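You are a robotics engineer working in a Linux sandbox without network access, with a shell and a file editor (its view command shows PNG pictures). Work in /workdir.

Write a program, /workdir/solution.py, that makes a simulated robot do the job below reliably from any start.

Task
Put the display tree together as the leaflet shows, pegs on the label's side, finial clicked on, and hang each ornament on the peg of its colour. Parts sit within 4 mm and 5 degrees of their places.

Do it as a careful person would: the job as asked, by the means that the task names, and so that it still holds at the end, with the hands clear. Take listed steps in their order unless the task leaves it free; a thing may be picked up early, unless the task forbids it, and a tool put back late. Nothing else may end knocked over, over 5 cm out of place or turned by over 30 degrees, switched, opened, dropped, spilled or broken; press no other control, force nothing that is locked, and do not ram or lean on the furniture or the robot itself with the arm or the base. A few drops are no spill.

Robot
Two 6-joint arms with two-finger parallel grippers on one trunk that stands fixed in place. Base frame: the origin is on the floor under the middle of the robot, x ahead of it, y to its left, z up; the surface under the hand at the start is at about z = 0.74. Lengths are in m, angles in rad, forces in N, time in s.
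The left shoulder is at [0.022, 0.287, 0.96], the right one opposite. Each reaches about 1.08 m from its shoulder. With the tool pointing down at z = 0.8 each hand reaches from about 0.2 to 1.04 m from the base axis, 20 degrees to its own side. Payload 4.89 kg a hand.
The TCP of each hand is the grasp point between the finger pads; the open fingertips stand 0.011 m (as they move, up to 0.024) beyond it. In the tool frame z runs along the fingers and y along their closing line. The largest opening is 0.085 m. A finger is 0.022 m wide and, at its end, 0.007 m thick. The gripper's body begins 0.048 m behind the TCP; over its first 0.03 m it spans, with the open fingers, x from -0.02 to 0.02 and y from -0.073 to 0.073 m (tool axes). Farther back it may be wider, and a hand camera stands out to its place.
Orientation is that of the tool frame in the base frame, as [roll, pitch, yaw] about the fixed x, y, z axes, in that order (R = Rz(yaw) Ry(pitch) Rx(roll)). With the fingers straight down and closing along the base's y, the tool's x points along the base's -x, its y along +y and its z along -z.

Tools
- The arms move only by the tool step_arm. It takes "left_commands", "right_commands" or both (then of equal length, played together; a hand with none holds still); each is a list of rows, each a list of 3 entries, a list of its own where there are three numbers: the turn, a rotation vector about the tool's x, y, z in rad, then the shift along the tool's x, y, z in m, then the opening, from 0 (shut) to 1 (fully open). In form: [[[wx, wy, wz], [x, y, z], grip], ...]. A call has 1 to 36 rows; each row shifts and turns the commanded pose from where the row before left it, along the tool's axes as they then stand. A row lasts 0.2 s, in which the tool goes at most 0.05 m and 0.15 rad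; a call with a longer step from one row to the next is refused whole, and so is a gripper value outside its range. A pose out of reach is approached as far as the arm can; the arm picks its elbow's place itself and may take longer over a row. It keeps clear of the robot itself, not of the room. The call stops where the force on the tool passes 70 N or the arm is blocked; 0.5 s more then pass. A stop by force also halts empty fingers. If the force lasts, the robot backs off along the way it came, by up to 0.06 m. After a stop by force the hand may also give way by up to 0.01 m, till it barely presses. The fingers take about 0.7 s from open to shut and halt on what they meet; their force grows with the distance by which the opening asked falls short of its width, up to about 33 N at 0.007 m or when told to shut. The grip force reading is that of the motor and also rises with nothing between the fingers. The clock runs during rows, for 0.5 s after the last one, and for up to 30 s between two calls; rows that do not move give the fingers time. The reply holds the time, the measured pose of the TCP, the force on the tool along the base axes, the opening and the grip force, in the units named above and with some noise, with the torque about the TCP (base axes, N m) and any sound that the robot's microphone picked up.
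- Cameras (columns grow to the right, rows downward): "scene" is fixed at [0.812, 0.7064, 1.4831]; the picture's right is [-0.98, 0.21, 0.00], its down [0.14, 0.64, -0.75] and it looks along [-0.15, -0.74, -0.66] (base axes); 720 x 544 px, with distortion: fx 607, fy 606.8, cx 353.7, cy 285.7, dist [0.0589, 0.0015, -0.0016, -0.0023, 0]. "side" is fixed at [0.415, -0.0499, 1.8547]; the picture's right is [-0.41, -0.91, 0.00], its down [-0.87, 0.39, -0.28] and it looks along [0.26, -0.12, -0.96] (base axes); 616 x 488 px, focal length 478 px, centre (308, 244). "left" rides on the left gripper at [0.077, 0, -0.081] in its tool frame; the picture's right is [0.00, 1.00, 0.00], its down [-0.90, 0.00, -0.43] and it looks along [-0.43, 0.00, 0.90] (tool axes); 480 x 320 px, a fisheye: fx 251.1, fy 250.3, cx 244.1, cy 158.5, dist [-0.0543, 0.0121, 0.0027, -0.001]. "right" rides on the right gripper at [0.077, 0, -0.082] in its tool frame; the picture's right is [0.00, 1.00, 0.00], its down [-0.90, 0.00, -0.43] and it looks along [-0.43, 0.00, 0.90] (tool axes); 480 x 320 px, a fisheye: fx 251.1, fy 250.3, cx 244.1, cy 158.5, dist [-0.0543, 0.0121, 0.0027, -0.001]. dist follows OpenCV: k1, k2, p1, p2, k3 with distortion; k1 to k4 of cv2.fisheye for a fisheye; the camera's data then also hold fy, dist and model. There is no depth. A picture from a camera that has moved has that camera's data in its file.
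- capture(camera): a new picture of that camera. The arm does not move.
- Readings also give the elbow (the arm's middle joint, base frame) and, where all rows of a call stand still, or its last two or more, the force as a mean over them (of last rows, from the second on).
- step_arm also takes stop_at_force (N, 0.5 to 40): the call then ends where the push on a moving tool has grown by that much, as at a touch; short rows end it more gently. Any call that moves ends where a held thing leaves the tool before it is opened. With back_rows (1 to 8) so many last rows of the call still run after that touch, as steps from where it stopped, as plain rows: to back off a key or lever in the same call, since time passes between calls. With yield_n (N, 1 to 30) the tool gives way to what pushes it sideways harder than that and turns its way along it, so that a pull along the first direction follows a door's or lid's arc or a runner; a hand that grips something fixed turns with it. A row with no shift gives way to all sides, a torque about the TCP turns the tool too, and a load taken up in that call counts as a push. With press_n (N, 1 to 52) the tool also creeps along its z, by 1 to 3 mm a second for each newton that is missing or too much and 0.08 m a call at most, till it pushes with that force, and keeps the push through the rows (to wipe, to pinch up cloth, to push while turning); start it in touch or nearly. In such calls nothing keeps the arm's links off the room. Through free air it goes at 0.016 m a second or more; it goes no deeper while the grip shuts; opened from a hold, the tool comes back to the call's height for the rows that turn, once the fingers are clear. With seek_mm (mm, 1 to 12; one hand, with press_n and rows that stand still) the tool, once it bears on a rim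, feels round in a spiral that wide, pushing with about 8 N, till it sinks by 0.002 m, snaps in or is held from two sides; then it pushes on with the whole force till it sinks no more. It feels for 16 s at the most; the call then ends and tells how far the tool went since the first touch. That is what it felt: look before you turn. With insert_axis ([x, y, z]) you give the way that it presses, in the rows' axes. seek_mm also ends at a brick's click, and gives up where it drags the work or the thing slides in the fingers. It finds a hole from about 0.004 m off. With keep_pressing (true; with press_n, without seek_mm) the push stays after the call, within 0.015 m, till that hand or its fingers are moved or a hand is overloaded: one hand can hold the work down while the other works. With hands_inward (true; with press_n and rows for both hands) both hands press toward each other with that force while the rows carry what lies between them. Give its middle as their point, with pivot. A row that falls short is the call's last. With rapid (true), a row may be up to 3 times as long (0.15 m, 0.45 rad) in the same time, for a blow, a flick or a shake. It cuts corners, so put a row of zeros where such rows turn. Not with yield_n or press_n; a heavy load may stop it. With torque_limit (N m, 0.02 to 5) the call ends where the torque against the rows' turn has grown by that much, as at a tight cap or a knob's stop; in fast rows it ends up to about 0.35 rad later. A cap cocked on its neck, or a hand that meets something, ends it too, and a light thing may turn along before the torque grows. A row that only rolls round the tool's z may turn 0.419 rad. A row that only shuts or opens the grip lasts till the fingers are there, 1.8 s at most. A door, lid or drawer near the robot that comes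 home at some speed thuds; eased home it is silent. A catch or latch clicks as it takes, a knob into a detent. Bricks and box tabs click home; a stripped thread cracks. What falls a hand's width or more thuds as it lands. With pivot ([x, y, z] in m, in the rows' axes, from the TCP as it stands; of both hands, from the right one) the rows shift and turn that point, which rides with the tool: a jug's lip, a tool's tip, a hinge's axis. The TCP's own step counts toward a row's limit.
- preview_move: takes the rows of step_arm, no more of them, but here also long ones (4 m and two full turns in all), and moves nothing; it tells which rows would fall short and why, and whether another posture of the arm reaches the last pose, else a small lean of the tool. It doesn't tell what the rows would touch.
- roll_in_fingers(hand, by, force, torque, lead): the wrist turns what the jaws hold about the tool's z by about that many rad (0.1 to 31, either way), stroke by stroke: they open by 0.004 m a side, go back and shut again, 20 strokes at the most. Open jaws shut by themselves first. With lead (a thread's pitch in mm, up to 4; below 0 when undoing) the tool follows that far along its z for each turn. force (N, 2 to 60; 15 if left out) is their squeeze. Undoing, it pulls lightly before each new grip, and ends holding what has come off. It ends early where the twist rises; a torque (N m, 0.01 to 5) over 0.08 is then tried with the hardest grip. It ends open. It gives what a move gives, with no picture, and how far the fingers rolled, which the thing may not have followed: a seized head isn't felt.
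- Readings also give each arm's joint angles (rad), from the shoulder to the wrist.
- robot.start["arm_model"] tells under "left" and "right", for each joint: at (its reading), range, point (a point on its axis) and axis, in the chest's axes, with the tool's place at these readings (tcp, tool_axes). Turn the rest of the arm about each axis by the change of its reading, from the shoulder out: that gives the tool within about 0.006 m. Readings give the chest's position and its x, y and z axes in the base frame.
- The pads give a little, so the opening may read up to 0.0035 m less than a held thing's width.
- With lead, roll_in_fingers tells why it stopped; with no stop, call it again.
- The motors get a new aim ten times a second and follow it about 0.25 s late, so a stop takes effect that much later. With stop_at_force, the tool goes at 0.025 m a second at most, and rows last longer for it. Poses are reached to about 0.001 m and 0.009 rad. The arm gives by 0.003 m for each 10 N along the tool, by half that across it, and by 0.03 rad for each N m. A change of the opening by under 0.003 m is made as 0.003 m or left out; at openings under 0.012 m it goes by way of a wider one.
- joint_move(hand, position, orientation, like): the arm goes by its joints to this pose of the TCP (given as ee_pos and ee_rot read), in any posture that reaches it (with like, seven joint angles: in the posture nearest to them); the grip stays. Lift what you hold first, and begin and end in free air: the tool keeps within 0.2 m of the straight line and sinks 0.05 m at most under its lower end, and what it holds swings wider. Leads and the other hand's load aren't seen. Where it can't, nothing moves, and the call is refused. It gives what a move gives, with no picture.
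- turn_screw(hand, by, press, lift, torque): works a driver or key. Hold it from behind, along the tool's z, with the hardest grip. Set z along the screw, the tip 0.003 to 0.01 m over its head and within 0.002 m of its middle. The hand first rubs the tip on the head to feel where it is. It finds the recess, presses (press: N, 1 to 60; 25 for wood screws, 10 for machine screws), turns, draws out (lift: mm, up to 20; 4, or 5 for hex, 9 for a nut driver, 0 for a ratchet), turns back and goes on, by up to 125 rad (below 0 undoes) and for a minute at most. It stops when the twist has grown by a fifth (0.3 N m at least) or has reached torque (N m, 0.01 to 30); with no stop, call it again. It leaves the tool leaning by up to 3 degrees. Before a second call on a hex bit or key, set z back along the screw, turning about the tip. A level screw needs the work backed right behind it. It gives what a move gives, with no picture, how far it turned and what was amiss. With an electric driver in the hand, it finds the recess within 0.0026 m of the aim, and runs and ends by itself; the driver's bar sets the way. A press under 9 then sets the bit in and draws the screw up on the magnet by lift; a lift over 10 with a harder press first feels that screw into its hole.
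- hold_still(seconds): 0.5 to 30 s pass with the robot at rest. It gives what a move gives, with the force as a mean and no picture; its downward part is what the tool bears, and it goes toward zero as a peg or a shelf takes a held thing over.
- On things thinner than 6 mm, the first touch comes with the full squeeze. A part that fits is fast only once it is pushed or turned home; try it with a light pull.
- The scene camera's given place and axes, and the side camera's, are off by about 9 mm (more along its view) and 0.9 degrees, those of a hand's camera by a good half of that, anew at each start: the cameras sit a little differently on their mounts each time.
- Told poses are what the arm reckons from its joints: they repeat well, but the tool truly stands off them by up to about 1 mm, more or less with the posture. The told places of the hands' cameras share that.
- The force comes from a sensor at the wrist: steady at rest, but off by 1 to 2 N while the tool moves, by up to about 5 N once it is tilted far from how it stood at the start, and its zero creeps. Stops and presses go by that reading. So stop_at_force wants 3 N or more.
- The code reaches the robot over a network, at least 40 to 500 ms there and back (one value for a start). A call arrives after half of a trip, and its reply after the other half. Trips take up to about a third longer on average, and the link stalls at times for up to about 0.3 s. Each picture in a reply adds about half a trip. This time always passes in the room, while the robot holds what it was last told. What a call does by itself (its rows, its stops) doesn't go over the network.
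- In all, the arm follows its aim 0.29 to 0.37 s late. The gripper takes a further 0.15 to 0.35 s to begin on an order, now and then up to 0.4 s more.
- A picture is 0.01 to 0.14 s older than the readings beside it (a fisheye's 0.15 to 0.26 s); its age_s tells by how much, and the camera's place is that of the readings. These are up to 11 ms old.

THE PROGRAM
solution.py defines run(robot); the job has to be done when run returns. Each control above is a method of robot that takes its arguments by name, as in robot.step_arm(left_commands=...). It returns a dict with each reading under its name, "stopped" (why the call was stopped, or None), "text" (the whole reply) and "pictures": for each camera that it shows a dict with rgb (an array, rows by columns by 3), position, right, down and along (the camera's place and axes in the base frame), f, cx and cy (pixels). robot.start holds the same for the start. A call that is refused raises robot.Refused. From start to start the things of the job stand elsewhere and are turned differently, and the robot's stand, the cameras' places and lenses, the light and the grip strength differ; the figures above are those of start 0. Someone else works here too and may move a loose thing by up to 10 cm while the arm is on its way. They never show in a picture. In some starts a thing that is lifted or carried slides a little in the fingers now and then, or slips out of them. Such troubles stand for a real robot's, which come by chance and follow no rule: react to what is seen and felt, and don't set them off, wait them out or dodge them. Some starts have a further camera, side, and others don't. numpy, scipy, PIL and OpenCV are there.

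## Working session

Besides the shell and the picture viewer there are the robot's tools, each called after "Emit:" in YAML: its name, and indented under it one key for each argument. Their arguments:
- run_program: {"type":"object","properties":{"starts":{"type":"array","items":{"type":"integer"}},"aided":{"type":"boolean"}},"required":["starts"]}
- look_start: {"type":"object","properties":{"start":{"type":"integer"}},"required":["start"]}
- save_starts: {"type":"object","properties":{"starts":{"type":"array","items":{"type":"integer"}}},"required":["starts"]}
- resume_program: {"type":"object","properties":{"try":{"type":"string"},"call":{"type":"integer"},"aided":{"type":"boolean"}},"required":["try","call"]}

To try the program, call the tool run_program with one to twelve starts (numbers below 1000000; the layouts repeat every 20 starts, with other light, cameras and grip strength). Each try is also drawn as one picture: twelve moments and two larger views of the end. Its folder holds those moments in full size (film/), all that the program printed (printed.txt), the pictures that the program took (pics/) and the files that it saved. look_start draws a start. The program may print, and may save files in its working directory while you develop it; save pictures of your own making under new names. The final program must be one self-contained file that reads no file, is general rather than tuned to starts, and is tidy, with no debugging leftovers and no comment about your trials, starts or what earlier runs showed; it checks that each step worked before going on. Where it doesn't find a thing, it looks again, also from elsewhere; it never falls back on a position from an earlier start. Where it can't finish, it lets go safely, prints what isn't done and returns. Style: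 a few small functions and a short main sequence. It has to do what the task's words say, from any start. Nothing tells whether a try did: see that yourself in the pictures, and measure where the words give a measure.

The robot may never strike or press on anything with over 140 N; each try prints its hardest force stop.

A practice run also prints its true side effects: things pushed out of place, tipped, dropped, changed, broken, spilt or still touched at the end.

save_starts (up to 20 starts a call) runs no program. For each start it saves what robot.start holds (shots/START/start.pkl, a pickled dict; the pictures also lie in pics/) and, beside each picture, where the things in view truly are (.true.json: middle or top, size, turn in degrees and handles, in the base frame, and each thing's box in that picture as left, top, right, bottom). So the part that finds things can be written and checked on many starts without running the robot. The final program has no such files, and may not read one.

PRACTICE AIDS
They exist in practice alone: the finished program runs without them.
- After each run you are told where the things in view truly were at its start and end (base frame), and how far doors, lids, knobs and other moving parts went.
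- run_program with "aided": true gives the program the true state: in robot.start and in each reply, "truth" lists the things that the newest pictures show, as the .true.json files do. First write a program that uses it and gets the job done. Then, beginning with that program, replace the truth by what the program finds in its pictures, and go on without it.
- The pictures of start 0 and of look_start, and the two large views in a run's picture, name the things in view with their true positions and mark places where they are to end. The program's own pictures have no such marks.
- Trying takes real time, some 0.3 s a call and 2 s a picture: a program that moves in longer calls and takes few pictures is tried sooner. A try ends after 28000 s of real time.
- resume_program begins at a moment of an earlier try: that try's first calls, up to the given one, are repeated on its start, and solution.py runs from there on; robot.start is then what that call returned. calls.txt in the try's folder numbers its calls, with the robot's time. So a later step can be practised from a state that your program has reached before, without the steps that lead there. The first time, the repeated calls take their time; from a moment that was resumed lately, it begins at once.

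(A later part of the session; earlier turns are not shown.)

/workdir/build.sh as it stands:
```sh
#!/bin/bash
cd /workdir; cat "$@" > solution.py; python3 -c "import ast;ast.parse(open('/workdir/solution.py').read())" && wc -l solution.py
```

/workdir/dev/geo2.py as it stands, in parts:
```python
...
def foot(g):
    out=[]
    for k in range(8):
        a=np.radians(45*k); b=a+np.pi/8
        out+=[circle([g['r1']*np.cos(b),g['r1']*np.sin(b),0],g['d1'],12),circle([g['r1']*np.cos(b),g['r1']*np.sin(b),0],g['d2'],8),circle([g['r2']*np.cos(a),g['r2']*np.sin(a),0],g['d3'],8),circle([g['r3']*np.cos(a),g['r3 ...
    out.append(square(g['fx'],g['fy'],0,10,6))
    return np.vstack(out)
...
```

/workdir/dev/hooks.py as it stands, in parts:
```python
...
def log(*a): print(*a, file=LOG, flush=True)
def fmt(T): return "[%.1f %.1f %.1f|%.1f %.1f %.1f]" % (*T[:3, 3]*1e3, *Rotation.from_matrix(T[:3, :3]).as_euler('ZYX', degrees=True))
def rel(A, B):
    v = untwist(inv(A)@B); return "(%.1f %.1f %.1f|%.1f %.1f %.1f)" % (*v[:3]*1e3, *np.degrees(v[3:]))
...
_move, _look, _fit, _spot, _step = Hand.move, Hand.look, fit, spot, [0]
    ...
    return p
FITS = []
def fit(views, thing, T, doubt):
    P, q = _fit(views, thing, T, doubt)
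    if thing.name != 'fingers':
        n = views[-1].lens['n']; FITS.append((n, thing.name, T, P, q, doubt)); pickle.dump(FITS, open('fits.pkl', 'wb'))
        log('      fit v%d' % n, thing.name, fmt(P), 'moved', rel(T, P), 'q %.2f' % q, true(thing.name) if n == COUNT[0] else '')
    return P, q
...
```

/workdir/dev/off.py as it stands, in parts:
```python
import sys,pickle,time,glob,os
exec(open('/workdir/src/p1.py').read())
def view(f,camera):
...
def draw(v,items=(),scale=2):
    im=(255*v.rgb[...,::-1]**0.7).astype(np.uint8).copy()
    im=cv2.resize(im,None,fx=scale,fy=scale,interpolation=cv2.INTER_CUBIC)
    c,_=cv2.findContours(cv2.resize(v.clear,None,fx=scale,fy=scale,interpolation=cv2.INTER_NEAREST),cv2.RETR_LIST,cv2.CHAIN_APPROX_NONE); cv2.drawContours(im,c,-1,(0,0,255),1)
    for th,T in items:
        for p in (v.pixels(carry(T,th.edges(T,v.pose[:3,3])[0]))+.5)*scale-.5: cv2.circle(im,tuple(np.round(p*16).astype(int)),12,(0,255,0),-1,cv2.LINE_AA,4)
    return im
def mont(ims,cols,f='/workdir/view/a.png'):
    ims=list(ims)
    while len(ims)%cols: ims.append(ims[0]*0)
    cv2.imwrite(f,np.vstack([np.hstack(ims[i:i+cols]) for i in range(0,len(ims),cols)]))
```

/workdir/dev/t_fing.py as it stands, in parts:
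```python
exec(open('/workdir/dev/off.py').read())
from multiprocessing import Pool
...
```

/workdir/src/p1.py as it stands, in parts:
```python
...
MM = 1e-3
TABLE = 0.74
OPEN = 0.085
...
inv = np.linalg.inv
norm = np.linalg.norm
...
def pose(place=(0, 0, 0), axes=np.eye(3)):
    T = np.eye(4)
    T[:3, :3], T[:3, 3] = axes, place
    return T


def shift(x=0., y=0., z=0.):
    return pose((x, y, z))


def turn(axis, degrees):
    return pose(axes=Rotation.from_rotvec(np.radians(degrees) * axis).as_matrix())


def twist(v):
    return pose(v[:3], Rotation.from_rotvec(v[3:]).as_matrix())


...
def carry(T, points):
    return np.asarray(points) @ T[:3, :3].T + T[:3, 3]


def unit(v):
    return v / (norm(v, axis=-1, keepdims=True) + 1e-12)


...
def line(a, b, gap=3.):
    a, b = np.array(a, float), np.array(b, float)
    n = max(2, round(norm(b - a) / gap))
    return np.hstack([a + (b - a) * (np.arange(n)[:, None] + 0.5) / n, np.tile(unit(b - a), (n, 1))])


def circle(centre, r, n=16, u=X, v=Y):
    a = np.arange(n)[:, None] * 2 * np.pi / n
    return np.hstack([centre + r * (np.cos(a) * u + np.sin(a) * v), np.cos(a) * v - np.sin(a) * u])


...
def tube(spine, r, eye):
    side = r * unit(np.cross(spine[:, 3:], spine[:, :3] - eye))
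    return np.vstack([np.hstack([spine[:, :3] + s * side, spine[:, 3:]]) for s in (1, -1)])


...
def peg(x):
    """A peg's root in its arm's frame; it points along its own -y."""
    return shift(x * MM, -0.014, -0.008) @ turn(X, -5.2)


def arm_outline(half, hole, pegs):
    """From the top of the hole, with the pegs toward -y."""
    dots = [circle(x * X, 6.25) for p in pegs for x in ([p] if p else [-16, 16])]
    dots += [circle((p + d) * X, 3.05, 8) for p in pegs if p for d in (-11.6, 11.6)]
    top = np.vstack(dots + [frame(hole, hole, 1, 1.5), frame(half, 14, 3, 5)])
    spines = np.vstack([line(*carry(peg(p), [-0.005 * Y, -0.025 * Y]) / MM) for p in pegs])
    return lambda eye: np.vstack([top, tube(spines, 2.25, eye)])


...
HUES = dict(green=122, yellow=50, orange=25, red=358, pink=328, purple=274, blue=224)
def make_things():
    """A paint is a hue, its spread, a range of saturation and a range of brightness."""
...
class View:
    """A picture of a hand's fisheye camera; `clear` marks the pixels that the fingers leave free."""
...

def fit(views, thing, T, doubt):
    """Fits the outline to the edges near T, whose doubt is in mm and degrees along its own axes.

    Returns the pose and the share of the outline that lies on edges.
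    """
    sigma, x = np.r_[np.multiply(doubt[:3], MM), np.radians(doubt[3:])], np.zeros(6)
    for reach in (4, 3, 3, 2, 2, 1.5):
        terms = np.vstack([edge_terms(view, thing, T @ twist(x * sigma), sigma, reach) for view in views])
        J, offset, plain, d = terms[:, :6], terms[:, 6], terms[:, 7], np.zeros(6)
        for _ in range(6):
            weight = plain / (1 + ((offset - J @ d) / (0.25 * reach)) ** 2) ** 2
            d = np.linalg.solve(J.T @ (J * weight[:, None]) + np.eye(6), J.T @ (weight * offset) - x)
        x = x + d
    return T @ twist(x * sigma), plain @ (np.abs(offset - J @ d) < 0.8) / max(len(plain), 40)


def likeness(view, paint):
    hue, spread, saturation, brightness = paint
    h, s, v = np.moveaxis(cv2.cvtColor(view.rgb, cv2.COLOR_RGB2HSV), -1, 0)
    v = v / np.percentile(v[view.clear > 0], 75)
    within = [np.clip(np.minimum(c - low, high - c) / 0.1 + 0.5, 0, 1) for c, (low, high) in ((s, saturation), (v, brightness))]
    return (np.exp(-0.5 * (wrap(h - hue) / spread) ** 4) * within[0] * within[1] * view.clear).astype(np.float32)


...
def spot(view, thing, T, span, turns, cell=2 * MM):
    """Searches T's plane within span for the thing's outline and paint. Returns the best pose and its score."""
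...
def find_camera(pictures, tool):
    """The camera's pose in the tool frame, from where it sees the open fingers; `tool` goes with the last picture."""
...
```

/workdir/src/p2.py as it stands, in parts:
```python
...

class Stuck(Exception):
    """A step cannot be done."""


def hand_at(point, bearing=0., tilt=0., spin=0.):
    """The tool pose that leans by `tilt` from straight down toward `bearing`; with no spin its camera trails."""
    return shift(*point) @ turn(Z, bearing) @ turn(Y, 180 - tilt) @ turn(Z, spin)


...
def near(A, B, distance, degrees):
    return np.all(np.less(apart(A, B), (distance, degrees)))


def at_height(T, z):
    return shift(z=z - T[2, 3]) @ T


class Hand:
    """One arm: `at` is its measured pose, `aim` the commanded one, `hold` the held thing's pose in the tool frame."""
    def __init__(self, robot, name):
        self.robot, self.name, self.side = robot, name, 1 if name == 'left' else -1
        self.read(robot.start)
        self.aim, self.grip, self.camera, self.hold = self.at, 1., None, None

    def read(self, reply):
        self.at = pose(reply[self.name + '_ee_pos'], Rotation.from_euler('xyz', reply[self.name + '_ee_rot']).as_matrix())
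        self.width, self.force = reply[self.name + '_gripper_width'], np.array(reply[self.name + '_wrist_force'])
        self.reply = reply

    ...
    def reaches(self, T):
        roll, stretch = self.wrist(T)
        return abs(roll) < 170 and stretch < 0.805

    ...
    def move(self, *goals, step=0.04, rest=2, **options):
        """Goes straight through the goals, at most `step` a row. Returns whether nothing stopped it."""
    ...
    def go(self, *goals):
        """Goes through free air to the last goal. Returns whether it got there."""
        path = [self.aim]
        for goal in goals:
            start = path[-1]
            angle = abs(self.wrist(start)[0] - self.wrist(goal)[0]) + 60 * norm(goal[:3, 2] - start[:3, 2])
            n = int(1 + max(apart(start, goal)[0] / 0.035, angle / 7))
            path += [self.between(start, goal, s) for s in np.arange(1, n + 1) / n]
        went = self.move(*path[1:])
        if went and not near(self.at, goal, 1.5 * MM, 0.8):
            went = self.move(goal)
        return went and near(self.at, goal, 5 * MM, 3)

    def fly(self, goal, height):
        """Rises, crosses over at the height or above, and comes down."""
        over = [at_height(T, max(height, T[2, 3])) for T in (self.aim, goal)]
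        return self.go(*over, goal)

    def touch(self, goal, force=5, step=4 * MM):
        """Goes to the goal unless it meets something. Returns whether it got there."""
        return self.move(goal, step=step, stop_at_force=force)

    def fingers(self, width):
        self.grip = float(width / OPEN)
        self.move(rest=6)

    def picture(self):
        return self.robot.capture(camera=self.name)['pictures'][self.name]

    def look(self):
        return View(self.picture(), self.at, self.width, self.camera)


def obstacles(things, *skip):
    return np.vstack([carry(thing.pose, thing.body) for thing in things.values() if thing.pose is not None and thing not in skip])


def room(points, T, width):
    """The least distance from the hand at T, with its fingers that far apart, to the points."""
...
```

```bash
cd /workdir; cut -c1-230 runs/012_start1/log.txt
```

```text
  108 l [450.7 329.8 1080.1|-180.0 0.0 -179.9] off (-0.7 -0.2 -0.1|0.1 -0.0 -0.0) F [0.4, -0.3, 0.2] w 84.8 roll -6
  110 r [600.3 -300.0 999.9|-180.0 0.1 -180.0] off (-0.3 0.0 0.1|0.0 -0.1 -0.0) F [0.1, -0.6, -0.7] w 85.1 roll -1
      spot v3 green [636.0 -220.0 752.0|-130.0 0.0 0.0] s 0.58
      spot v3 yellow [530.0 -308.0 752.0|10.0 0.0 0.0] s 0.54
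      spot v3 orange [746.0 -210.0 752.0|90.0 0.0 0.0] s 0.42
      spot v3 red [536.0 -386.0 752.0|0.0 0.0 0.0] s 0.55
      spot v3 pink [754.0 -400.0 752.0|-20.0 0.0 0.0] s 0.42
      spot v3 purple [544.0 -468.0 752.0|10.0 0.0 0.0] s 0.54
      spot v3 blue [524.0 -228.0 752.0|0.0 0.0 0.0] s 0.49
green roll (np.float64(47.1649558905271), np.float64(0.4455655144368262))
  116 r [630.4 -226.6 825.8|-130.0 12.0 -179.9] off (0.0 0.0 0.3|0.1 -0.0 0.0) F [-0.4, 1.6, 0.6] w 64.0 roll -47
      spot v4 green [636.6 -219.2 752.0|-130.0 0.0 0.0] s 0.47
      fit v4 green [636.9 -220.5 753.2|-134.3 0.6 -0.0] moved (0.8 1.0 1.2|0.0 0.6 -4.3) q 0.70 TRUE [0.63, -0.227, 0.749] yaw 136.0 tilt 0 z [0.745, 0.754]
  117 r [630.4 -226.4 787.1|-134.4 12.5 180.0] off (-0.0 0.6 0.1|-0.0 0.1 0.1) F [-0.9, 1.0, 0.7] w 64.0 roll -43
      fit v5 green [637.0 -220.0 753.2|-134.2 0.7 -0.1] moved (-0.3 -0.3 -0.0|-0.1 0.2 0.2) q 0.65 TRUE [0.63, -0.227, 0.749] yaw 136.0 tilt 0 z [0.745, 0.754]
  119 r [631.0 -226.8 767.0|-134.4 12.5 180.0] off (0.2 -0.4 0.1|0.1 0.2 0.2) F [0.0, 0.8, 0.1] w 64.0 roll -43
  122 r [630.8 -226.7 768.9|-134.4 12.7 -180.0] off  F [-1.1, 1.5, 5.3] w 48.0 roll -43
  124 r [630.5 -226.4 816.7|-134.4 12.7 -180.0] off (0.5 0.4 2.1|0.0 -0.0 -0.0) F [-0.3, 1.5, -0.1] w 48.0 roll -43
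      fit v6 green [637.2 -219.5 800.5|-134.6 1.0 -0.2] moved (-0.5 0.1 -0.5|-0.1 0.3 -0.4) q 0.60 TRUE [0.63, -0.227, 0.797] yaw 136.0 tilt 0 z [0.793, 0.802]
  131 r [872.8 -161.1 847.4|85.5 -68.5 179.9] off (-0.0 0.3 0.6|0.2 0.2 0.0) F [-1.5, 7.9, 3.3] w 48.0 roll 83
  132 r [875.2 -136.6 845.6|85.6 -68.5 179.9] off (0.3 0.5 0.2|0.3 0.2 -0.0) F [-2.2, 7.9, 2.3] w 48.0 roll 88
      fit v7 green [876.4 -122.2 833.8|86.2 -80.2 -0.7] moved (0.2 0.1 0.1|0.2 -0.0 0.2) q 0.70 TRUE [0.876, -0.118, 0.843] yaw -4.0 tilt 81 z [0.809, 0.877]
      fit v7 long arm [754.6 -42.1 869.6|-4.8 0.1 0.1] moved (1.1 0.5 0.6|0.1 0.1 0.2) q 0.71 TRUE [0.753, -0.058, 0.861] yaw -5.0 tilt 0 z [0.853, 0.869]
  134 r [876.7 -127.5 844.6|84.4 -68.7 -178.9] off (-0.0 -0.1 0.5|0.3 0.3 0.2) F [-1.5, 7.3, 2.8] w 48.0 roll 89
      fit v8 green [877.8 -113.1 833.0|84.4 -80.5 1.0] moved (0.1 0.0 0.1|-0.0 -0.1 0.2) q 0.68 TRUE [0.878, -0.109, 0.842] yaw -4.0 tilt 81 z [0.808, 0.876]
      fit v8 long arm [754.6 -41.2 869.6|-4.9 0.1 -1.3] moved (-0.1 0.8 -0.0|-1.4 0.1 -0.1) q 0.77 TRUE [0.753, -0.058, 0.861] yaw -5.0 tilt 0 z [0.853, 0.869]
  137 r [879.2 -105.9 843.7|84.4 -68.7 -178.9] off (0.9 0.6 -0.1|0.3 0.3 0.2) F [-1.7, 7.6, 3.2] w 48.0 roll 94
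  139 r [879.2 -105.8 840.2|84.4 -68.7 -178.9] off (0.6 0.5 0.5|0.3 0.3 0.2) F [-2.4, 7.3, 2.9] w 48.0 roll 94
  141 r [879.2 -105.7 840.3|84.4 -68.7 -178.9] off  F [-2.5, 7.0, 3.1] w 61.6 roll 94
  143 r [875.1 -151.8 858.5|84.4 -68.7 -178.9] off (0.6 0.2 0.8|0.3 0.3 0.2) F [-1.4, 7.4, 2.8] w 61.6 roll 85
      fit v11 green [880.8 -86.5 824.9|-13.1 -89.8 99.8] moved (-1.4 -0.6 0.0|1.5 0.1 -0.2) q 0.71 TRUE [0.881, -0.082, 0.832] yaw -3.0 tilt 90 z [0.798, 0.866]
yellow roll (np.float64(-147.30193754950855), np.float64(0.3673432181367817))
  149 r [530.7 -308.8 826.6|30.2 0.0 -179.8] off (0.2 1.0 -0.7|0.2 -0.0 -0.2) F [0.0, -0.4, 1.0] w 64.8 roll 147
      spot v12 yellow [530.2 -309.0 752.0|10.0 0.0 0.0] s 0.54
      fit v12 yellow [530.5 -307.8 753.6|8.5 -0.6 0.5] moved (0.5 1.1 1.6|0.5 -0.6 -1.5) q 0.95 TRUE [0.54, -0.306, 0.749] yaw -82.0 tilt 0 z [0.745, 0.754]
  150 r [531.0 -308.9 787.8|28.9 -0.8 -179.6] off (0.1 1.1 -0.4|0.1 0.0 -0.4) F [0.4, -0.3, -0.1] w 64.8 roll 148
      fit v13 yellow [530.5 -308.0 753.5|8.5 -0.9 0.9] moved (0.0 -0.1 -0.1|0.3 -0.3 -0.1) q 0.83 TRUE [0.54, -0.306, 0.749] yaw -82.0 tilt 0 z [0.745, 0.754]
  153 r [531.0 -309.0 768.4|28.9 -1.2 -179.3] off (0.2 1.0 -1.0|0.2 0.0 -0.4) F [-0.5, 0.1, 0.0] w 64.8 roll 148
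  155 r [531.0 -309.0 768.5|28.9 -1.2 -179.3] off  F [-0.3, -0.1, 0.1] w 47.7 roll 148
  157 r [531.4 -309.0 818.1|28.9 -1.2 -179.3] off (0.3 0.2 0.4|-0.0 0.0 0.0) F [0.4, 0.2, -0.2] w 47.7 roll 148
      fit v14 yellow [531.5 -309.0 803.3|8.9 -0.3 2.3] moved (0.5 -1.1 0.3|1.4 0.6 0.4) q 0.73 TRUE [0.541, -0.307, 0.799] yaw -81.0 tilt 0 z [0.795, 0.804]
  163 r [788.0 -160.2 843.2|128.9 -60.9 138.9] off (-1.5 0.3 -0.6|0.0 -0.2 0.3) F [-2.1, 7.3, 3.2] w 47.7 roll 64
  164 r [787.5 -159.1 844.1|129.7 -61.0 138.0] off (-0.2 0.2 0.1|-0.1 0.2 0.1) F [-2.3, 7.5, 3.0] w 47.7 roll 64
  166 r [789.1 -134.4 842.2|129.7 -61.0 138.0] off (0.2 -0.2 -0.2|-0.1 0.2 0.1) F [-2.3, 8.4, 3.3] w 47.7 roll 70
      fit v15 yellow [790.6 -120.5 837.2|83.2 -67.8 0.4] moved (0.4 0.3 -0.1|-1.4 0.6 -0.6) q 0.75 TRUE [0.791, -0.114, 0.844] yaw -7.0 tilt 68 z [0.811, 0.877]
      fit v15 long arm [755.3 -42.0 869.7|-4.6 0.8 -0.1] moved (0.7 0.2 0.1|-0.2 0.8 0.2) q 0.63 TRUE [0.754, -0.058, 0.861] yaw -4.0 tilt 1 z [0.85, 0.872]
  167 r [791.2 -126.4 840.9|131.0 -61.5 138.3] off (0.4 0.0 0.0|-0.4 -0.1 -0.1) F [-2.6, 7.8, 2.0] w 47.7 roll 67
      fit v16 yellow [792.1 -112.5 836.0|82.8 -67.7 1.9] moved (0.0 0.2 0.1|-0.4 0.3 -0.3) q 0.68 TRUE [0.793, -0.106, 0.843] yaw -5.0 tilt 68 z [0.81, 0.875]
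      fit v16 long arm [755.6 -42.1 869.7|-4.6 0.9 -0.1] moved (0.4 -0.1 0.0|-0.0 0.1 -0.0) q 0.60 TRUE [0.754, -0.058, 0.861] yaw -4.0 tilt 1 z [0.85, 0.872]
  171 r [793.0 -103.8 839.1|131.0 -61.5 138.3] off (0.8 0.2 0.6|-0.4 -0.1 -0.1) F [-2.0, 8.0, 2.2] w 47.7 roll 72
  172 r [793.0 -103.8 835.9|131.0 -61.5 138.3] off (0.7 0.2 1.0|-0.4 -0.1 -0.1) F [-2.0, 8.2, 2.7] w 47.7 roll 72
  175 r [793.0 -103.8 835.9|131.0 -61.5 138.3] off  F [-1.7, 8.2, 2.7] w 62.7 roll 72
  176 r [790.3 -151.0 853.8|131.0 -61.5 138.3] off (0.4 0.7 0.4|-0.4 -0.1 -0.1) F [-1.3, 7.8, 2.9] w 62.7 roll 62
      fit v19 yellow [795.8 -78.4 826.5|92.1 -87.2 -7.9] moved (0.5 -0.9 -0.8|-1.2 2.7 1.2) q 0.41 TRUE [0.796, -0.07, 0.833] yaw 4.0 tilt 91 z [0.799, 0.867]
orange roll (np.float64(-101.17106846122084), np.float64(0.626397685973872))
  182 r [746.4 -200.8 826.3|89.9 11.9 179.8] off (0.5 0.4 -0.3|-0.2 0.1 0.1) F [1.5, -0.3, -0.1] w 62.7 roll 101
      spot v20 orange [748.0 -205.0 752.0|80.0 0.0 0.0] s 0.45
      fit v20 orange [749.1 -206.5 749.0|84.2 -1.6 -0.5] moved (-1.3 -1.3 -3.0|-0.4 -1.7 4.2) q 0.83 TRUE [0.75, -0.197, 0.744] yaw -5.0 tilt 0 z [0.74, 0.749]
  184 r [750.5 -197.7 783.6|84.0 10.6 179.2] off (0.6 0.6 -0.4|-0.3 -0.2 0.1) F [0.9, -0.2, 0.2] w 62.7 roll 107
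      fit v21 orange [748.8 -207.2 748.2|84.3 -1.1 -0.6] moved (-0.7 0.2 -0.8|-0.1 0.6 0.2) q 0.78 TRUE [0.75, -0.197, 0.744] yaw -5.0 tilt 0 z [0.74, 0.749]
  186 r [749.6 -197.9 762.8|84.0 11.0 179.4] off (0.8 0.0 -0.5|0.0 -0.1 0.2) F [1.0, -1.2, 0.2] w 62.7 roll 107
  189 r [749.8 -197.8 763.8|84.1 11.0 179.7] off  F [-0.3, 0.0, 2.4] w 48.0 roll 107
  190 r [749.9 -197.9 812.9|84.1 11.0 179.3] off (0.1 0.1 0.9|-0.4 -0.0 0.0) F [0.7, -0.7, -0.6] w 48.0 roll 107
      fit v22 orange [749.0 -208.3 797.0|85.4 -0.8 -0.6] moved (-1.0 -0.1 -0.2|0.4 0.2 1.0) q 0.70 TRUE [0.75, -0.198, 0.793] yaw -6.0 tilt 0 z [0.789, 0.798]
  195 r [703.6 -146.4 849.0|81.2 -68.2 -175.8] off (-1.5 -0.0 -0.2|-0.1 0.1 -0.4) F [-1.9, 8.2, 2.8] w 48.0 roll 82
  196 r [705.6 -121.5 846.7|81.2 -68.3 -175.8] off (-1.5 0.0 -0.1|-0.1 0.2 -0.4) F [-1.3, 7.5, 2.3] w 48.0 roll 88
      fit v23 orange [706.6 -108.0 833.4|83.1 -80.2 2.4] moved (-0.1 -0.2 0.1|0.0 0.0 0.0) q 0.60 TRUE [0.707, -0.103, 0.843] yaw -5.0 tilt 79 z [0.809, 0.878]
      fit v23 long arm [755.7 -42.5 869.7|-3.7 0.8 -0.3] moved (0.4 -0.5 -0.0|-0.3 -0.0 0.8) q 0.64 TRUE [0.754, -0.058, 0.861] yaw -4.0 tilt 1 z [0.851, 0.871]
  198 r [707.0 -114.6 846.2|81.9 -67.9 -175.5] off (-1.6 -0.5 0.1|0.1 0.1 -0.3) F [-1.7, 7.6, 2.5] w 48.0 roll 88
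      fit v24 orange [707.9 -101.1 832.8|83.0 -79.4 4.0] moved (0.1 -0.2 -0.0|0.5 0.4 -0.1) q 0.59 TRUE [0.708, -0.096, 0.843] yaw -4.0 tilt 79 z [0.808, 0.877]
      fit v24 long arm [755.5 -42.7 869.6|-3.8 0.8 -0.5] moved (-0.2 -0.3 -0.1|-0.2 -0.0 -0.1) q 0.64 TRUE [0.754, -0.058, 0.861] yaw -4.0 tilt 1 z [0.851, 0.871]
  201 r [708.8 -93.1 846.4|81.4 -67.9 -175.5] off (0.5 -0.1 -1.1|-0.3 0.1 -0.1) F [-1.4, 7.6, 2.0] w 48.0 roll 94
  203 r [708.8 -93.0 843.9|81.4 -67.9 -175.5] off (1.1 -0.1 -0.9|-0.3 0.1 -0.1) F [-1.4, 7.7, 2.5] w 48.0 roll 94
  206 r [708.8 -93.0 843.9|81.4 -67.9 -175.5] off  F [-1.5, 7.9, 2.5] w 61.6 roll 94
  207 r [705.4 -139.4 862.9|81.4 -67.9 -175.5] off (1.1 -0.8 -1.1|-0.3 0.1 -0.1) F [-2.3, 8.2, 3.2] w 61.6 roll 83
      fit v27 orange [709.3 -73.2 827.8|23.9 -86.1 67.1] moved (0.5 0.7 -0.3|4.7 1.4 -2.7) q 0.71 TRUE [0.71, -0.069, 0.836] yaw 3.0 tilt 88 z [0.802, 0.871]
```

View /workdir/runs/012_start1/film.png

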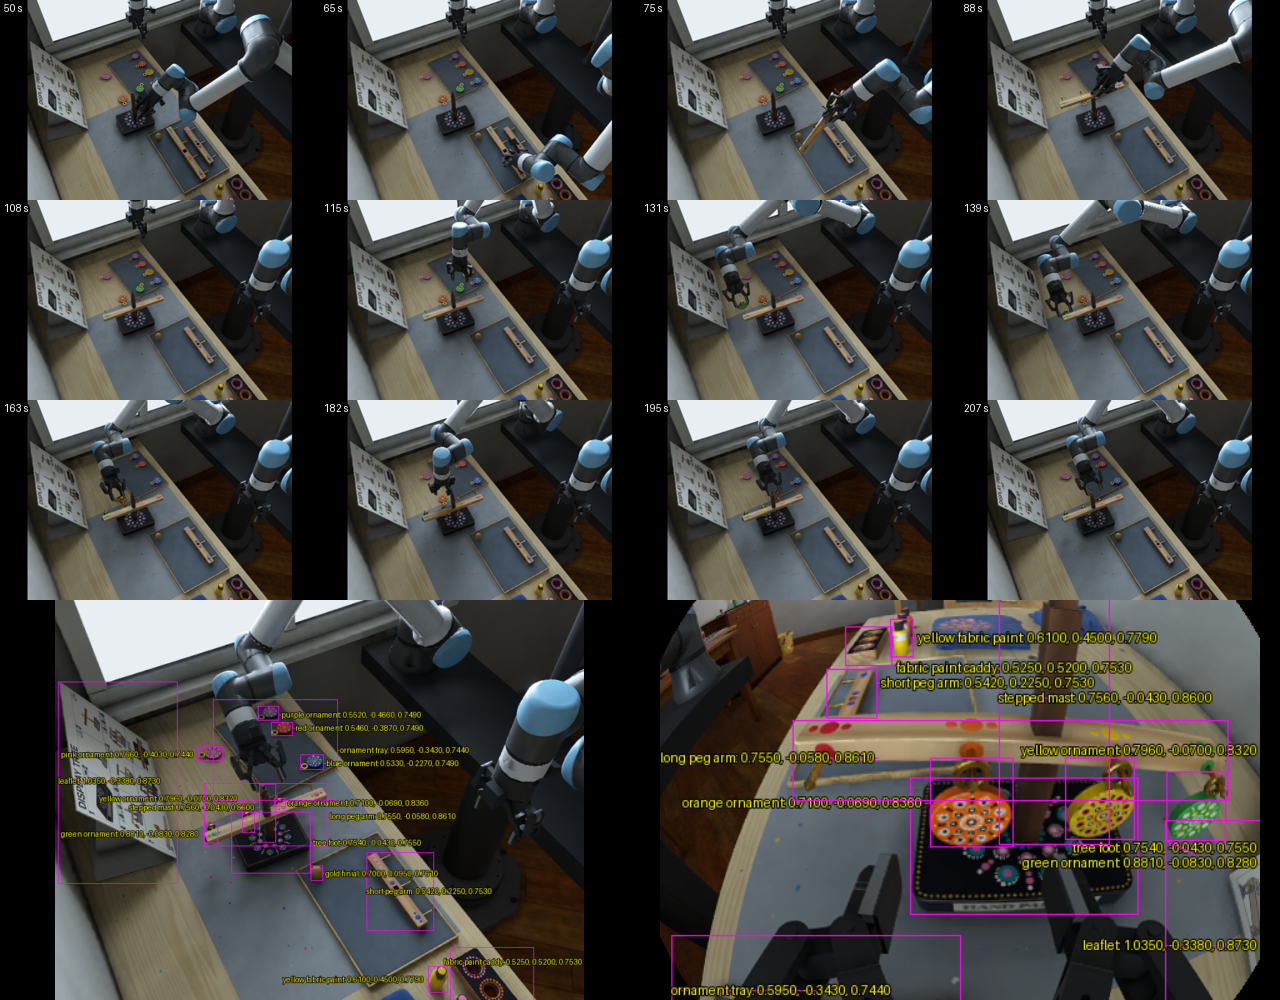

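```bash
cd /workdir; cat >> dev/off.py <<'E'
def load(run,n):
    d=pickle.load(open(f'{run}/v{n:03d}.pkl','rb')); return View(d['picture'],d['tool'],d['width'],d['camera']),d
E
cat > dev/show.py <<'E'
exec(open('/workdir/dev/off.py').read())
run=glob.glob('/workdir/runs/'+sys.argv[1]+'*')[0]; cols,scale=int(sys.argv[2]),float(sys.argv[3]); th=make_things()
F=pickle.load(open(run+'/fits.pkl','rb')); ims=[]
for a in sys.argv[4:]:
    a,*crop=a.split(':'); bare=a.endswith('b'); n=int(a.rstrip('b')); v,d=load(run,n)
    items=[] if bare else list({f[1]:(th[f[1]],f[3]) for f in F if f[0]==n and f[1] in th}.values())
    im=draw(v,items,scale)
    if crop: x,y,w,h=[int(int(c)*scale) for c in crop[0].split(',')]; im=im[y:y+h,x:x+w].copy()
    cv2.putText(im,str(n),(4,14),0,.5,(0,255,255)); ims.append(im)
mont(ims,cols)
E
python3 dev/show.py 012 2 3 7:130,0,220,170 9b:130,0,220,170 15:130,0,220,170 27:130,40,220,170
```

```text
(no output)
```

View /workdir/view/a.png

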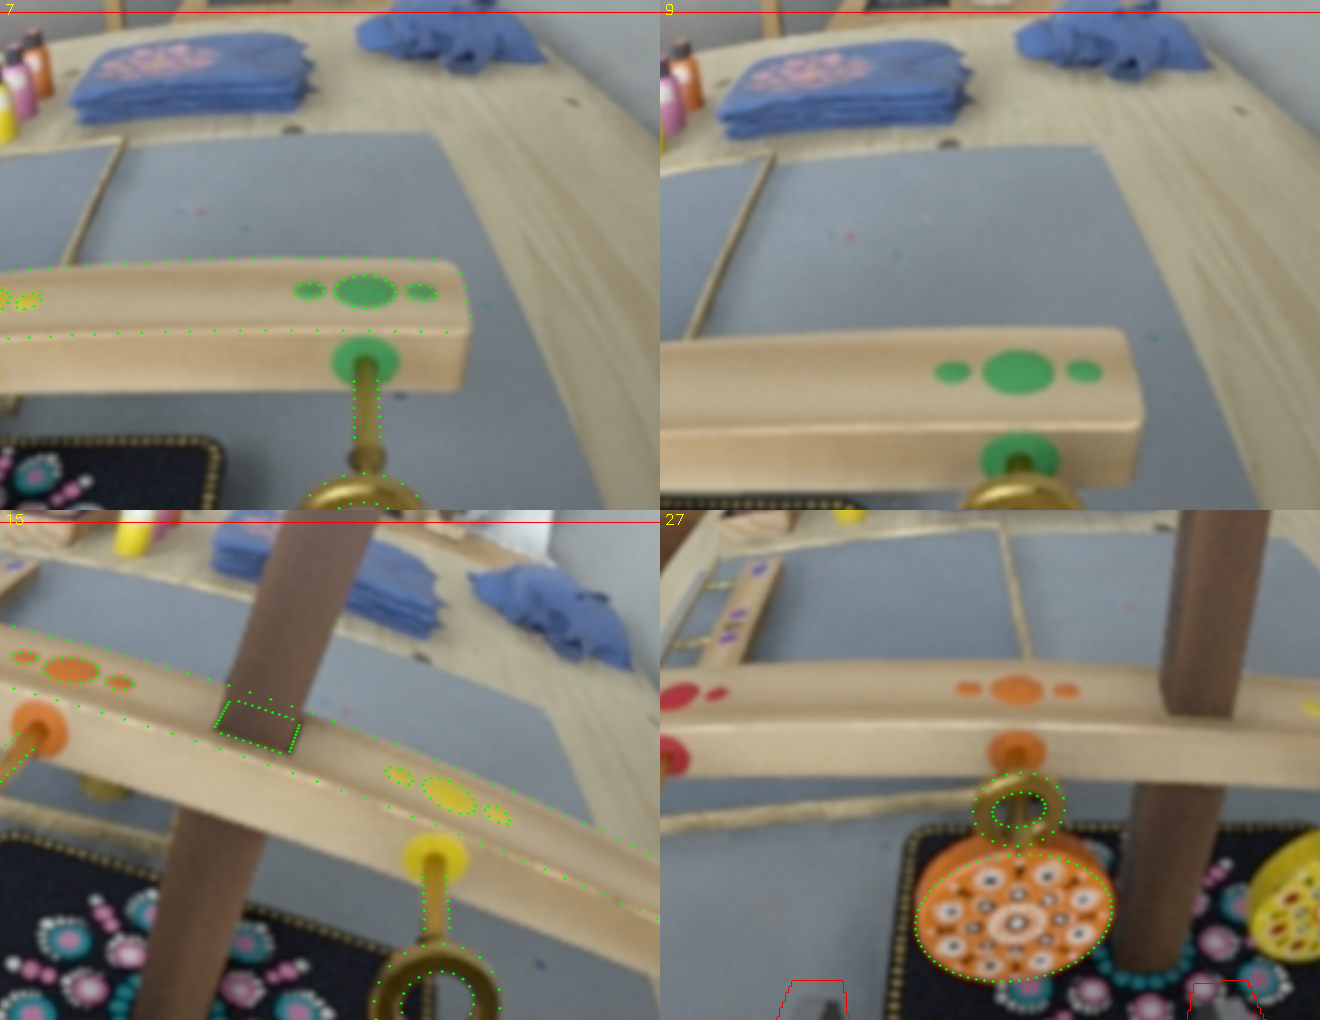

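```bash
cd /workdir; python3 - <<'E'
s=open('src/p1.py').read()
s=s.replace('''    spines = np.vstack([line(*carry(peg(p), [-0.005 * Y, -0.025 * Y]) / MM) for p in pegs])
    return lambda eye: np.vstack([top, tube(spines, 2.25, eye)])
''','''    front = np.vstack([circle((p, -14, -8), 6.25, v=Z) for p in pegs] + [line((3 - half, -14, -16), (half - 3, -14, -16), 5)])
    spines = np.vstack([line(*carry(peg(p), [-0.005 * Y, -0.025 * Y]) / MM) for p in pegs])
    return lambda eye: np.vstack([top] * int(eye[2] > 10) + [front] * int(eye[1] < -50) + [tube(spines, 2.25, eye)])
''')
s=s.replace('''def likeness(view, paint):''','''def refit(view, thing, T, doubt):
    """The best of several fits that begin round T."""
    steps = np.diag(np.r_[np.multiply(doubt[:3], MM), np.radians(doubt[3:])])[np.greater_equal(doubt, 3)]
    return max((fit([view], thing, T @ twist(v), doubt) for v in [np.zeros(6), *steps, *-steps]), key=lambda found: found[1])


def likeness(view, paint):''')
open('src/p1.py','w').write(s)
s=open('src/p2.py').read()
s=s.replace("self.aim, self.grip, self.camera, self.hold = self.at, 1., None, None","self.aim, self.grip, self.camera, self.hold, self.fence = self.at, 1., None, None, -1.")
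s=s.replace("return abs(roll) < 170 and stretch < 0.805","return abs(roll) < 170 and stretch < 0.805 and carry(T, -0.242 * Z)[1] > self.fence")
s=s.replace('''class Stuck(Exception):
    """A step cannot be done."""
''','''class Missed(Exception):
    """A step has not worked."""


def need(condition, complaint):
    if not condition:
        raise Missed(complaint)
''')
s=s.replace('''        """Goes through free air to the last goal. Returns whether it got there."""''','''        """Goes through free air to the last goal."""''')
s=s.replace('''        return went and near(self.at, goal, 5 * MM, 3)
''','''        need(went and near(self.at, goal, 5 * MM, 3), 'the %s hand did not get through' % self.name)
''')
s=s.replace("        return self.go(*over, goal)","        self.go(*over, goal)")
open('src/p2.py','w').write(s)
E
cat > src/p3.py <<'E'


# ---------------------------------------------------------------- finding

HIGH = 1.05
LOOKOUTS = dict(left=[(0.58, 0.22), (0.76, 0.18), (0.84, -0.04), (0.60, -0.04)], right=[(0.74, -0.32), (0.55, -0.32)])
PLAIN = {'foot': 0.17, 'mast': 0.1, 'long arm': 0.2, 'short arm': 0.2, 'finial': 0.4, 'leaflet': 0.1, 'stick tray': 0.08, 'ornament tray': 0.08}


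def overhead(hand, x, y):
    """Takes the hand to where its camera looks down on a place."""
    x, y = max(x, 0.45), max(y, hand.fence + 0.01)
    poses = [hand_at((x - 0.007 * tilt, y, HIGH), 0, tilt) for tilt in range(0, 41, 5)]
    hand.fly(next((T for T in poses if hand.reaches(T)), poses[-1]), HIGH)


def sight(views, thing, place, span):
    """Looks for a lying thing within span of a place and keeps its pose. Returns whether it was there."""
    flat = shift(*place[:2], TABLE + thing.rest)
    (T, score), view = max(((spot(view, thing, flat, span, thing.turns, 2.5 * MM), view) for view in views), key=lambda s: s[0][1])
    if score > PLAIN.get(thing.name, 0.3):
        thing.pose = fit([view], thing, T, (3, 3, 2, 0.5, 0.5, 4))[0]
    return score > PLAIN.get(thing.name, 0.3)


def survey(left, right, things):
    """Learns where each hand's camera sits and where the things lie."""
    views = {}
    for hand in (right, left):
        shots = []
        for place in LOOKOUTS[hand.name]:
            overhead(hand, *place)
            shots.append((hand.picture(), hand.at))
        hand.camera = find_camera([picture for picture, _ in shots], hand.at)
        views[hand] = [View(*shot, hand.width, hand.camera) for shot in shots]
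        if hand is right:
            park(right)
    for thing in things.values():
        if thing.name == 'leaflet':
            sight(views[left] + views[right], thing, (0.98, -0.37), 0.15)
        elif thing.name in HUES or thing.name == 'ornament tray':
            sight(views[right], thing, (0.7, -0.37), 0.28)
        else:
            sight(views[left], thing, (0.75, 0.08), 0.28)
    right.fence = things['ornament tray'].pose[1, 3] - 0.07


def find(hand, things, thing):
    """Looks down on the thing's last place, and failing that all over the table."""
    places = [] if thing.pose is None else [thing.pose[:2, 3]]
    for place in places + LOOKOUTS[hand.name] + LOOKOUTS['left' if hand.side < 0 else 'right']:
        overhead(hand, *place)
        view = hand.look()
        if sight([view], thing, place, 0.14 if places and place is places[0] else 0.22):
            return
    raise Missed('the %s is not to be seen' % thing.name)


def park(hand):
    hand.fly(hand_at((0.42, 0.34 * hand.side, HIGH + 0.03)), HIGH)


# ---------------------------------------------------------------- taking and letting go

def best_grasp(hand, things, thing, grasps):
    """Of the grasps, given with their drawbacks, the one that is within reach and has most room."""
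    points = obstacles(things, thing)
    points = points[norm(points - thing.pose[:3, 3], axis=1) < 0.35]
    options = [(min(room(points, shift(z=z) @ thing.pose @ G, thing.width + 0.016) for z in (0, 0.04, 0.08, 0.14)), drawback, G)
               for G, drawback in grasps if hand.reaches(thing.pose @ G)]
    need(options, 'the %s is out of reach' % thing.name)
    return max(options, key=lambda option: min(option[0], 8 * MM) - option[1] * MM)[2]


def take(hand, things, thing, grasps):
    find(hand, things, thing)
    grasp = best_grasp(hand, things, thing, grasps)
    hand.grip = (thing.width + 0.02) / OPEN
    hand.fly(shift(z=0.06) @ thing.pose @ grasp, HIGH)
    for height, doubt in ((0.02, (4, 4, 3, 2, 2, 4)), (0, (2, 2, 2, 2, 2, 2))):
        T, quality = refit(hand.look(), thing, thing.pose, doubt)
        need(quality > 0.3, 'the %s is no longer there' % thing.name)
        thing.pose = T
        hand.touch(shift(z=height) @ T @ grasp)
    need(near(hand.at, T @ grasp, 3 * MM, 3), 'something is in the way of the %s' % thing.name)
    hand.fingers(0)
    hand.hold = inv(hand.at) @ T
    need(abs(hand.width - thing.width) < 3.5 * MM, 'the fingers missed the %s' % thing.name)
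    hand.go(shift(z=0.04) @ hand.aim)


def check_hold(hand, thing):
    """Sees how the thing now sits in the fingers. Returns the picture."""
    need(abs(hand.width - thing.width) < 3.5 * MM, 'the %s has slipped' % thing.name)
    view = hand.look()
    T, quality = refit(view, thing, hand.at @ hand.hold, (2, 2, 2, 2, 2, 2))
    hand.hold = inv(hand.at) @ T
    return view


def let_go(hand, thing, back):
    hand.fingers(thing.width + 0.016)
    thing.pose, hand.hold = hand.at @ hand.hold, None
    hand.move(hand.aim @ shift(z=-back))


def seat(hand, T, force):
    """Lowers the held thing to T; where it catches on the way, tries again a little to the side."""
    for k in range(19):
        aside = turn(Z, 137.5 * k)[:3, 0] * 0.6 * MM * np.sqrt(k)
        height = (hand.at @ hand.hold)[2, 3] - T[2, 3]
        hand.move(*[pose(aside + z * Z) @ T @ inv(hand.hold) for z in (height + 3 * MM * (k > 0),)], step=2 * MM)
        hand.touch(pose(aside - 8 * MM * Z) @ T @ inv(hand.hold), force, 2 * MM)
        if (hand.at @ hand.hold)[2, 3] - T[2, 3] < 3 * MM:
            return
    raise Missed('it does not go home')


# ---------------------------------------------------------------- the steps

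UPRIGHT = shift(z=-0.022) @ turn(Y, -90)
MAST_GRASP = hand_at((0.062, 0, 0.017), 180, 45, 180)
ARM_GRASP = hand_at((-0.027, 0, 0.0105), 0, 45, 180)
ARM_TOPS = {'long arm': 0.121, 'short arm': 0.213}


def look_at(hand, point, distance, bearing, tilt, spin=0):
    T = hand_at((0, 0, 0), bearing, tilt, spin)
    hand.fly(pose(point - carry(T @ hand.camera, distance * Z)) @ T, HIGH)
    return hand.look()


def find_mast_top(hand, things):
    """Sees from two sides how the standing mast leans."""
    mast = things['mast']
    views = [look_at(hand, carry(mast.pose, 0.2 * X), 0.17, bearing, 20) for bearing in (0, -90)]
    mast.pose, quality = fit(views, mast, mast.pose, (0.5, 1.5, 1.5, 1, 1, 1))
    need(quality > 0.3, 'the mast is not standing where it was')


def on_mast(things, height):
    """The pose of a part that sits that high on the mast, turned like the foot."""
    up = things['mast'].pose[:3, 0]
    x = unit(np.cross(things['foot'].pose[:3, 1], up))
    return pose(carry(things['mast'].pose, height * X), np.column_stack([x, np.cross(up, x), up]))
E
cat > dev/exp_short.py <<'E'


def run(robot):
    L, R = Hand(robot, 'left'), Hand(robot, 'right'); things = make_things()
    R.fly(hand_at((.6, -.33, 1.0)), .9); park(R)
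    pics = [L.picture()]; overhead(L, .6, .2); pics.append(L.picture()); L.camera = find_camera(pics, L.at)
    things['foot'].pose = shift(.754, -.043, .77)@turn(Z, -5); mast = things['mast']; mast.pose = things['foot'].pose@UPRIGHT
    things['long arm'].pose = shift(.7555, -.0425, .869)@turn(Z, -4)
    find_mast_top(L, things); log(fmt(on_mast(things, .213)))
    find_mast_top(L, things); log(fmt(on_mast(things, .213)))
    arm = things['short arm']
    take(L, things, arm, [(ARM_GRASP, 0)])
    goal = on_mast(things, .213)
    L.go(at_height(L.aim, 1.02)); L.go(pose(L.aim[:3, 3], (goal@inv(L.hold))[:3, :3]))
    L.go(shift(z=.04)@goal@inv(L.hold)); check_hold(L, arm); log('hold', fmt(inv(L.hold)))
    for dx, dy in ((0, 0), (1, 0), (-1, 0), (0, 1), (0, -1), (1.7, 0), (-1.7, 0), (0, 1.7), (0, -1.7), (0, 0)):
        L.move(shift(z=.03)@L.aim if (L.at@L.hold)[2, 3] < .97 else L.aim, step=.005)
        L.move(shift(dx*MM, dy*MM, .03)@goal@inv(L.hold), step=.005)
        L.touch(shift(dx*MM, dy*MM, -.008)@goal@inv(L.hold), 6, .002); log('TRY', dx, dy, rel(goal, L.at@L.hold))
    let_go(L, arm, .06)
    fin = things['finial']
    take(L, things, fin, [(hand_at((0, 0, 0), b, 45, 180)@shift(z=-.016), 0) for b in (-90,)])
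    top = on_mast(things, .213+.0174); top = shift(*top[:3, 3])
    L.fly(shift(0, .04, .03)@top@inv(L.hold), 1.04); view = check_hold(L, fin); arm.pose = refit(view, arm, arm.pose, (3, 3, 1, 1, 1, 2))[0]
    top = shift(*carry(arm.pose, .0174*Z))
    L.go(shift(0, 0, .02)@top@inv(L.hold)); view = check_hold(L, fin); refit(view, arm, arm.pose, (3, 3, 1, 1, 1, 2))
    top = pose(top[:3, 3], (L.at@L.hold)[:3, :3])
    L.touch(shift(z=-.008)@top@inv(L.hold), 4, .001); log(rel(top, L.at@L.hold)); L.look()
    L.touch(shift(z=-.012)@top@inv(L.hold), 12, .001); log(rel(top, L.at@L.hold), L.reply['text']); L.look()
    L.touch(shift(z=-.012)@top@inv(L.hold), 25, .001); log(rel(top, L.at@L.hold), L.reply['text']); L.look()
    L.touch(shift(z=.008)@top@inv(L.hold), 3, .001); log(rel(top, L.at@L.hold)); L.look()
    L.touch(shift(z=-.004)@top@inv(L.hold), 5, .001); log(rel(top, L.at@L.hold))
    let_go(L, fin, .06); refit(L.look(), fin, fin.pose, (2, 2, 2, 2, 2, 2))
E
python3 - <<'E'
s=open('/workdir/dev/hooks.py').read()
s=s.replace('''    if thing.name != 'fingers':
''','''    if thing.name != 'fingers' and not QUIET:
''').replace("FITS = []\n","FITS, QUIET, _refit = [], [], refit\n")
s=s.replace('''def fit(views, thing, T, doubt):
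    P, q = _fit(views, thing, T, doubt)
''','''def refit(view, thing, T, doubt):
    QUIET.append(1); P, q = _refit(view, thing, T, doubt); QUIET.pop()
    return noted([view], thing, T, doubt, P, q)
def fit(views, thing, T, doubt): return noted(views, thing, T, doubt, *_fit(views, thing, T, doubt))
def noted(views, thing, T, doubt, P, q):
''')
open('/workdir/dev/hooks.py','w').write(s)
E
./build.sh src/p1.py src/p2.py src/p3.py dev/hooks.py dev/exp_short.py; tail -3 runs/012_start1/calls.txt | cut -c1-150
```

```text
710 solution.py
112 205.8 s capture
113 207.3 s step_arm
114 207.4 s capture
```

Emit:
resume_program:
  try: "012_start1"
  call: 114
  aided: true

```text
start 1: the program crashed; ended at 275 s after 28 calls; force stops 0; side effects: tree short is still touched; picture: runs/013_start1/film.png
truly, at the start (base frame, m): tree foot middle [0.846, 0.052, 0.755], turned -96.0 degrees; stepped mast middle [0.7, 0.254, 0.755], turned -90.0 degrees; red ornament middle [0.546, -0.387, 0.749], turned -86.0 degrees; orange ornament middle [0.75, -0.197, 0.744], turned -5.0 degrees; yellow ornament middle [0.54, -0.306, 0.749], turned -82.0 degrees; green ornament middle [0.63, -0.227, 0.749], turned 136.0 degrees; long peg arm middle [0.616, 0.225, 0.753], turned -90.0 degrees; blue ornament middle [0.533, -0.227, 0.749], turned -87.0 degrees; purple ornament middle [0.552, -0.466, 0.749], turned -82.0 degrees; pink ornament middle [0.766, -0.403, 0.744], turned -105.0 degrees; short peg arm middle [0.542, 0.225, 0.753], turned -90.0 degrees; gold finial middle [0.7, 0.095, 0.761], turned 90.0 degrees; ornament tray middle [0.595, -0.343, 0.744], turned -86.0 degrees; stick tray middle [0.62, 0.225, 0.744], turned -90.0 degrees; yellow fabric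 paint middle [0.61, 0.45, 0.779], turned -60.0 degrees
truly, at the end (base frame, m): tree foot middle [0.754, -0.043, 0.755], turned -5.0 degrees; stepped mast middle [0.756, -0.043, 0.86], turned 175.0 degrees; red ornament middle [0.546, -0.387, 0.749], turned -86.0 degrees; orange ornament middle [0.71, -0.069, 0.836], turned 3.0 degrees; yellow ornament middle [0.796, -0.07, 0.832], turned 3.0 degrees; green ornament middle [0.881, -0.083, 0.828], turned -3.0 degrees; long peg arm middle [0.755, -0.058, 0.861], turned -5.0 degrees; blue ornament middle [0.533, -0.227, 0.749], turned -87.0 degrees; purple ornament middle [0.552, -0.466, 0.749], turned -82.0 degrees; pink ornament middle [0.766, -0.403, 0.744], turned -105.0 degrees; short peg arm middle [0.583, 0.236, 0.998], turned -8.0 degrees; gold finial middle [0.7, 0.095, 0.761], turned 90.0 degrees; stick tray middle [0.62, 0.225, 0.744], turned -90.0 degrees; yellow fabric paint middle [0.61, 0.45, 0.779], turned -60.0 degrees; pink fabric paint middle [0.61, 0.515, 0.779], turned -75.0 degrees; fabric paint caddy middle [0.525, 0.52, 0.753], turned -90.0 degrees
Traceback (most recent call last):
  File "solution.py", line 691, in run
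    L.go(at_height(L.aim, 1.02)); L.go(pose(L.aim[:3, 3], (goal@inv(L.hold))[:3, :3]))
                                  ~~~~^^^^^^^^^^^^^^^^^^^^^^^^^^^^^^^^^^^^^^^^^^^^^^^^
  File "solution.py", line 459, in go
    need(went and near(self.at, goal, 5 * MM, 3), 'the %s hand did not get through' % self.name)
    ~~~~^^^^^^^^^^^^^^^^^^^^^^^^^^^^^^^^^^^^^^^^^^^^^^^^^^^^^^^^^^^^^^^^^^^^^^^^^^^^^^^^^^^^^^^^
  File "solution.py", line 374, in need
    raise Missed(complaint)
<run_path>.Missed: the left hand did not get through
```

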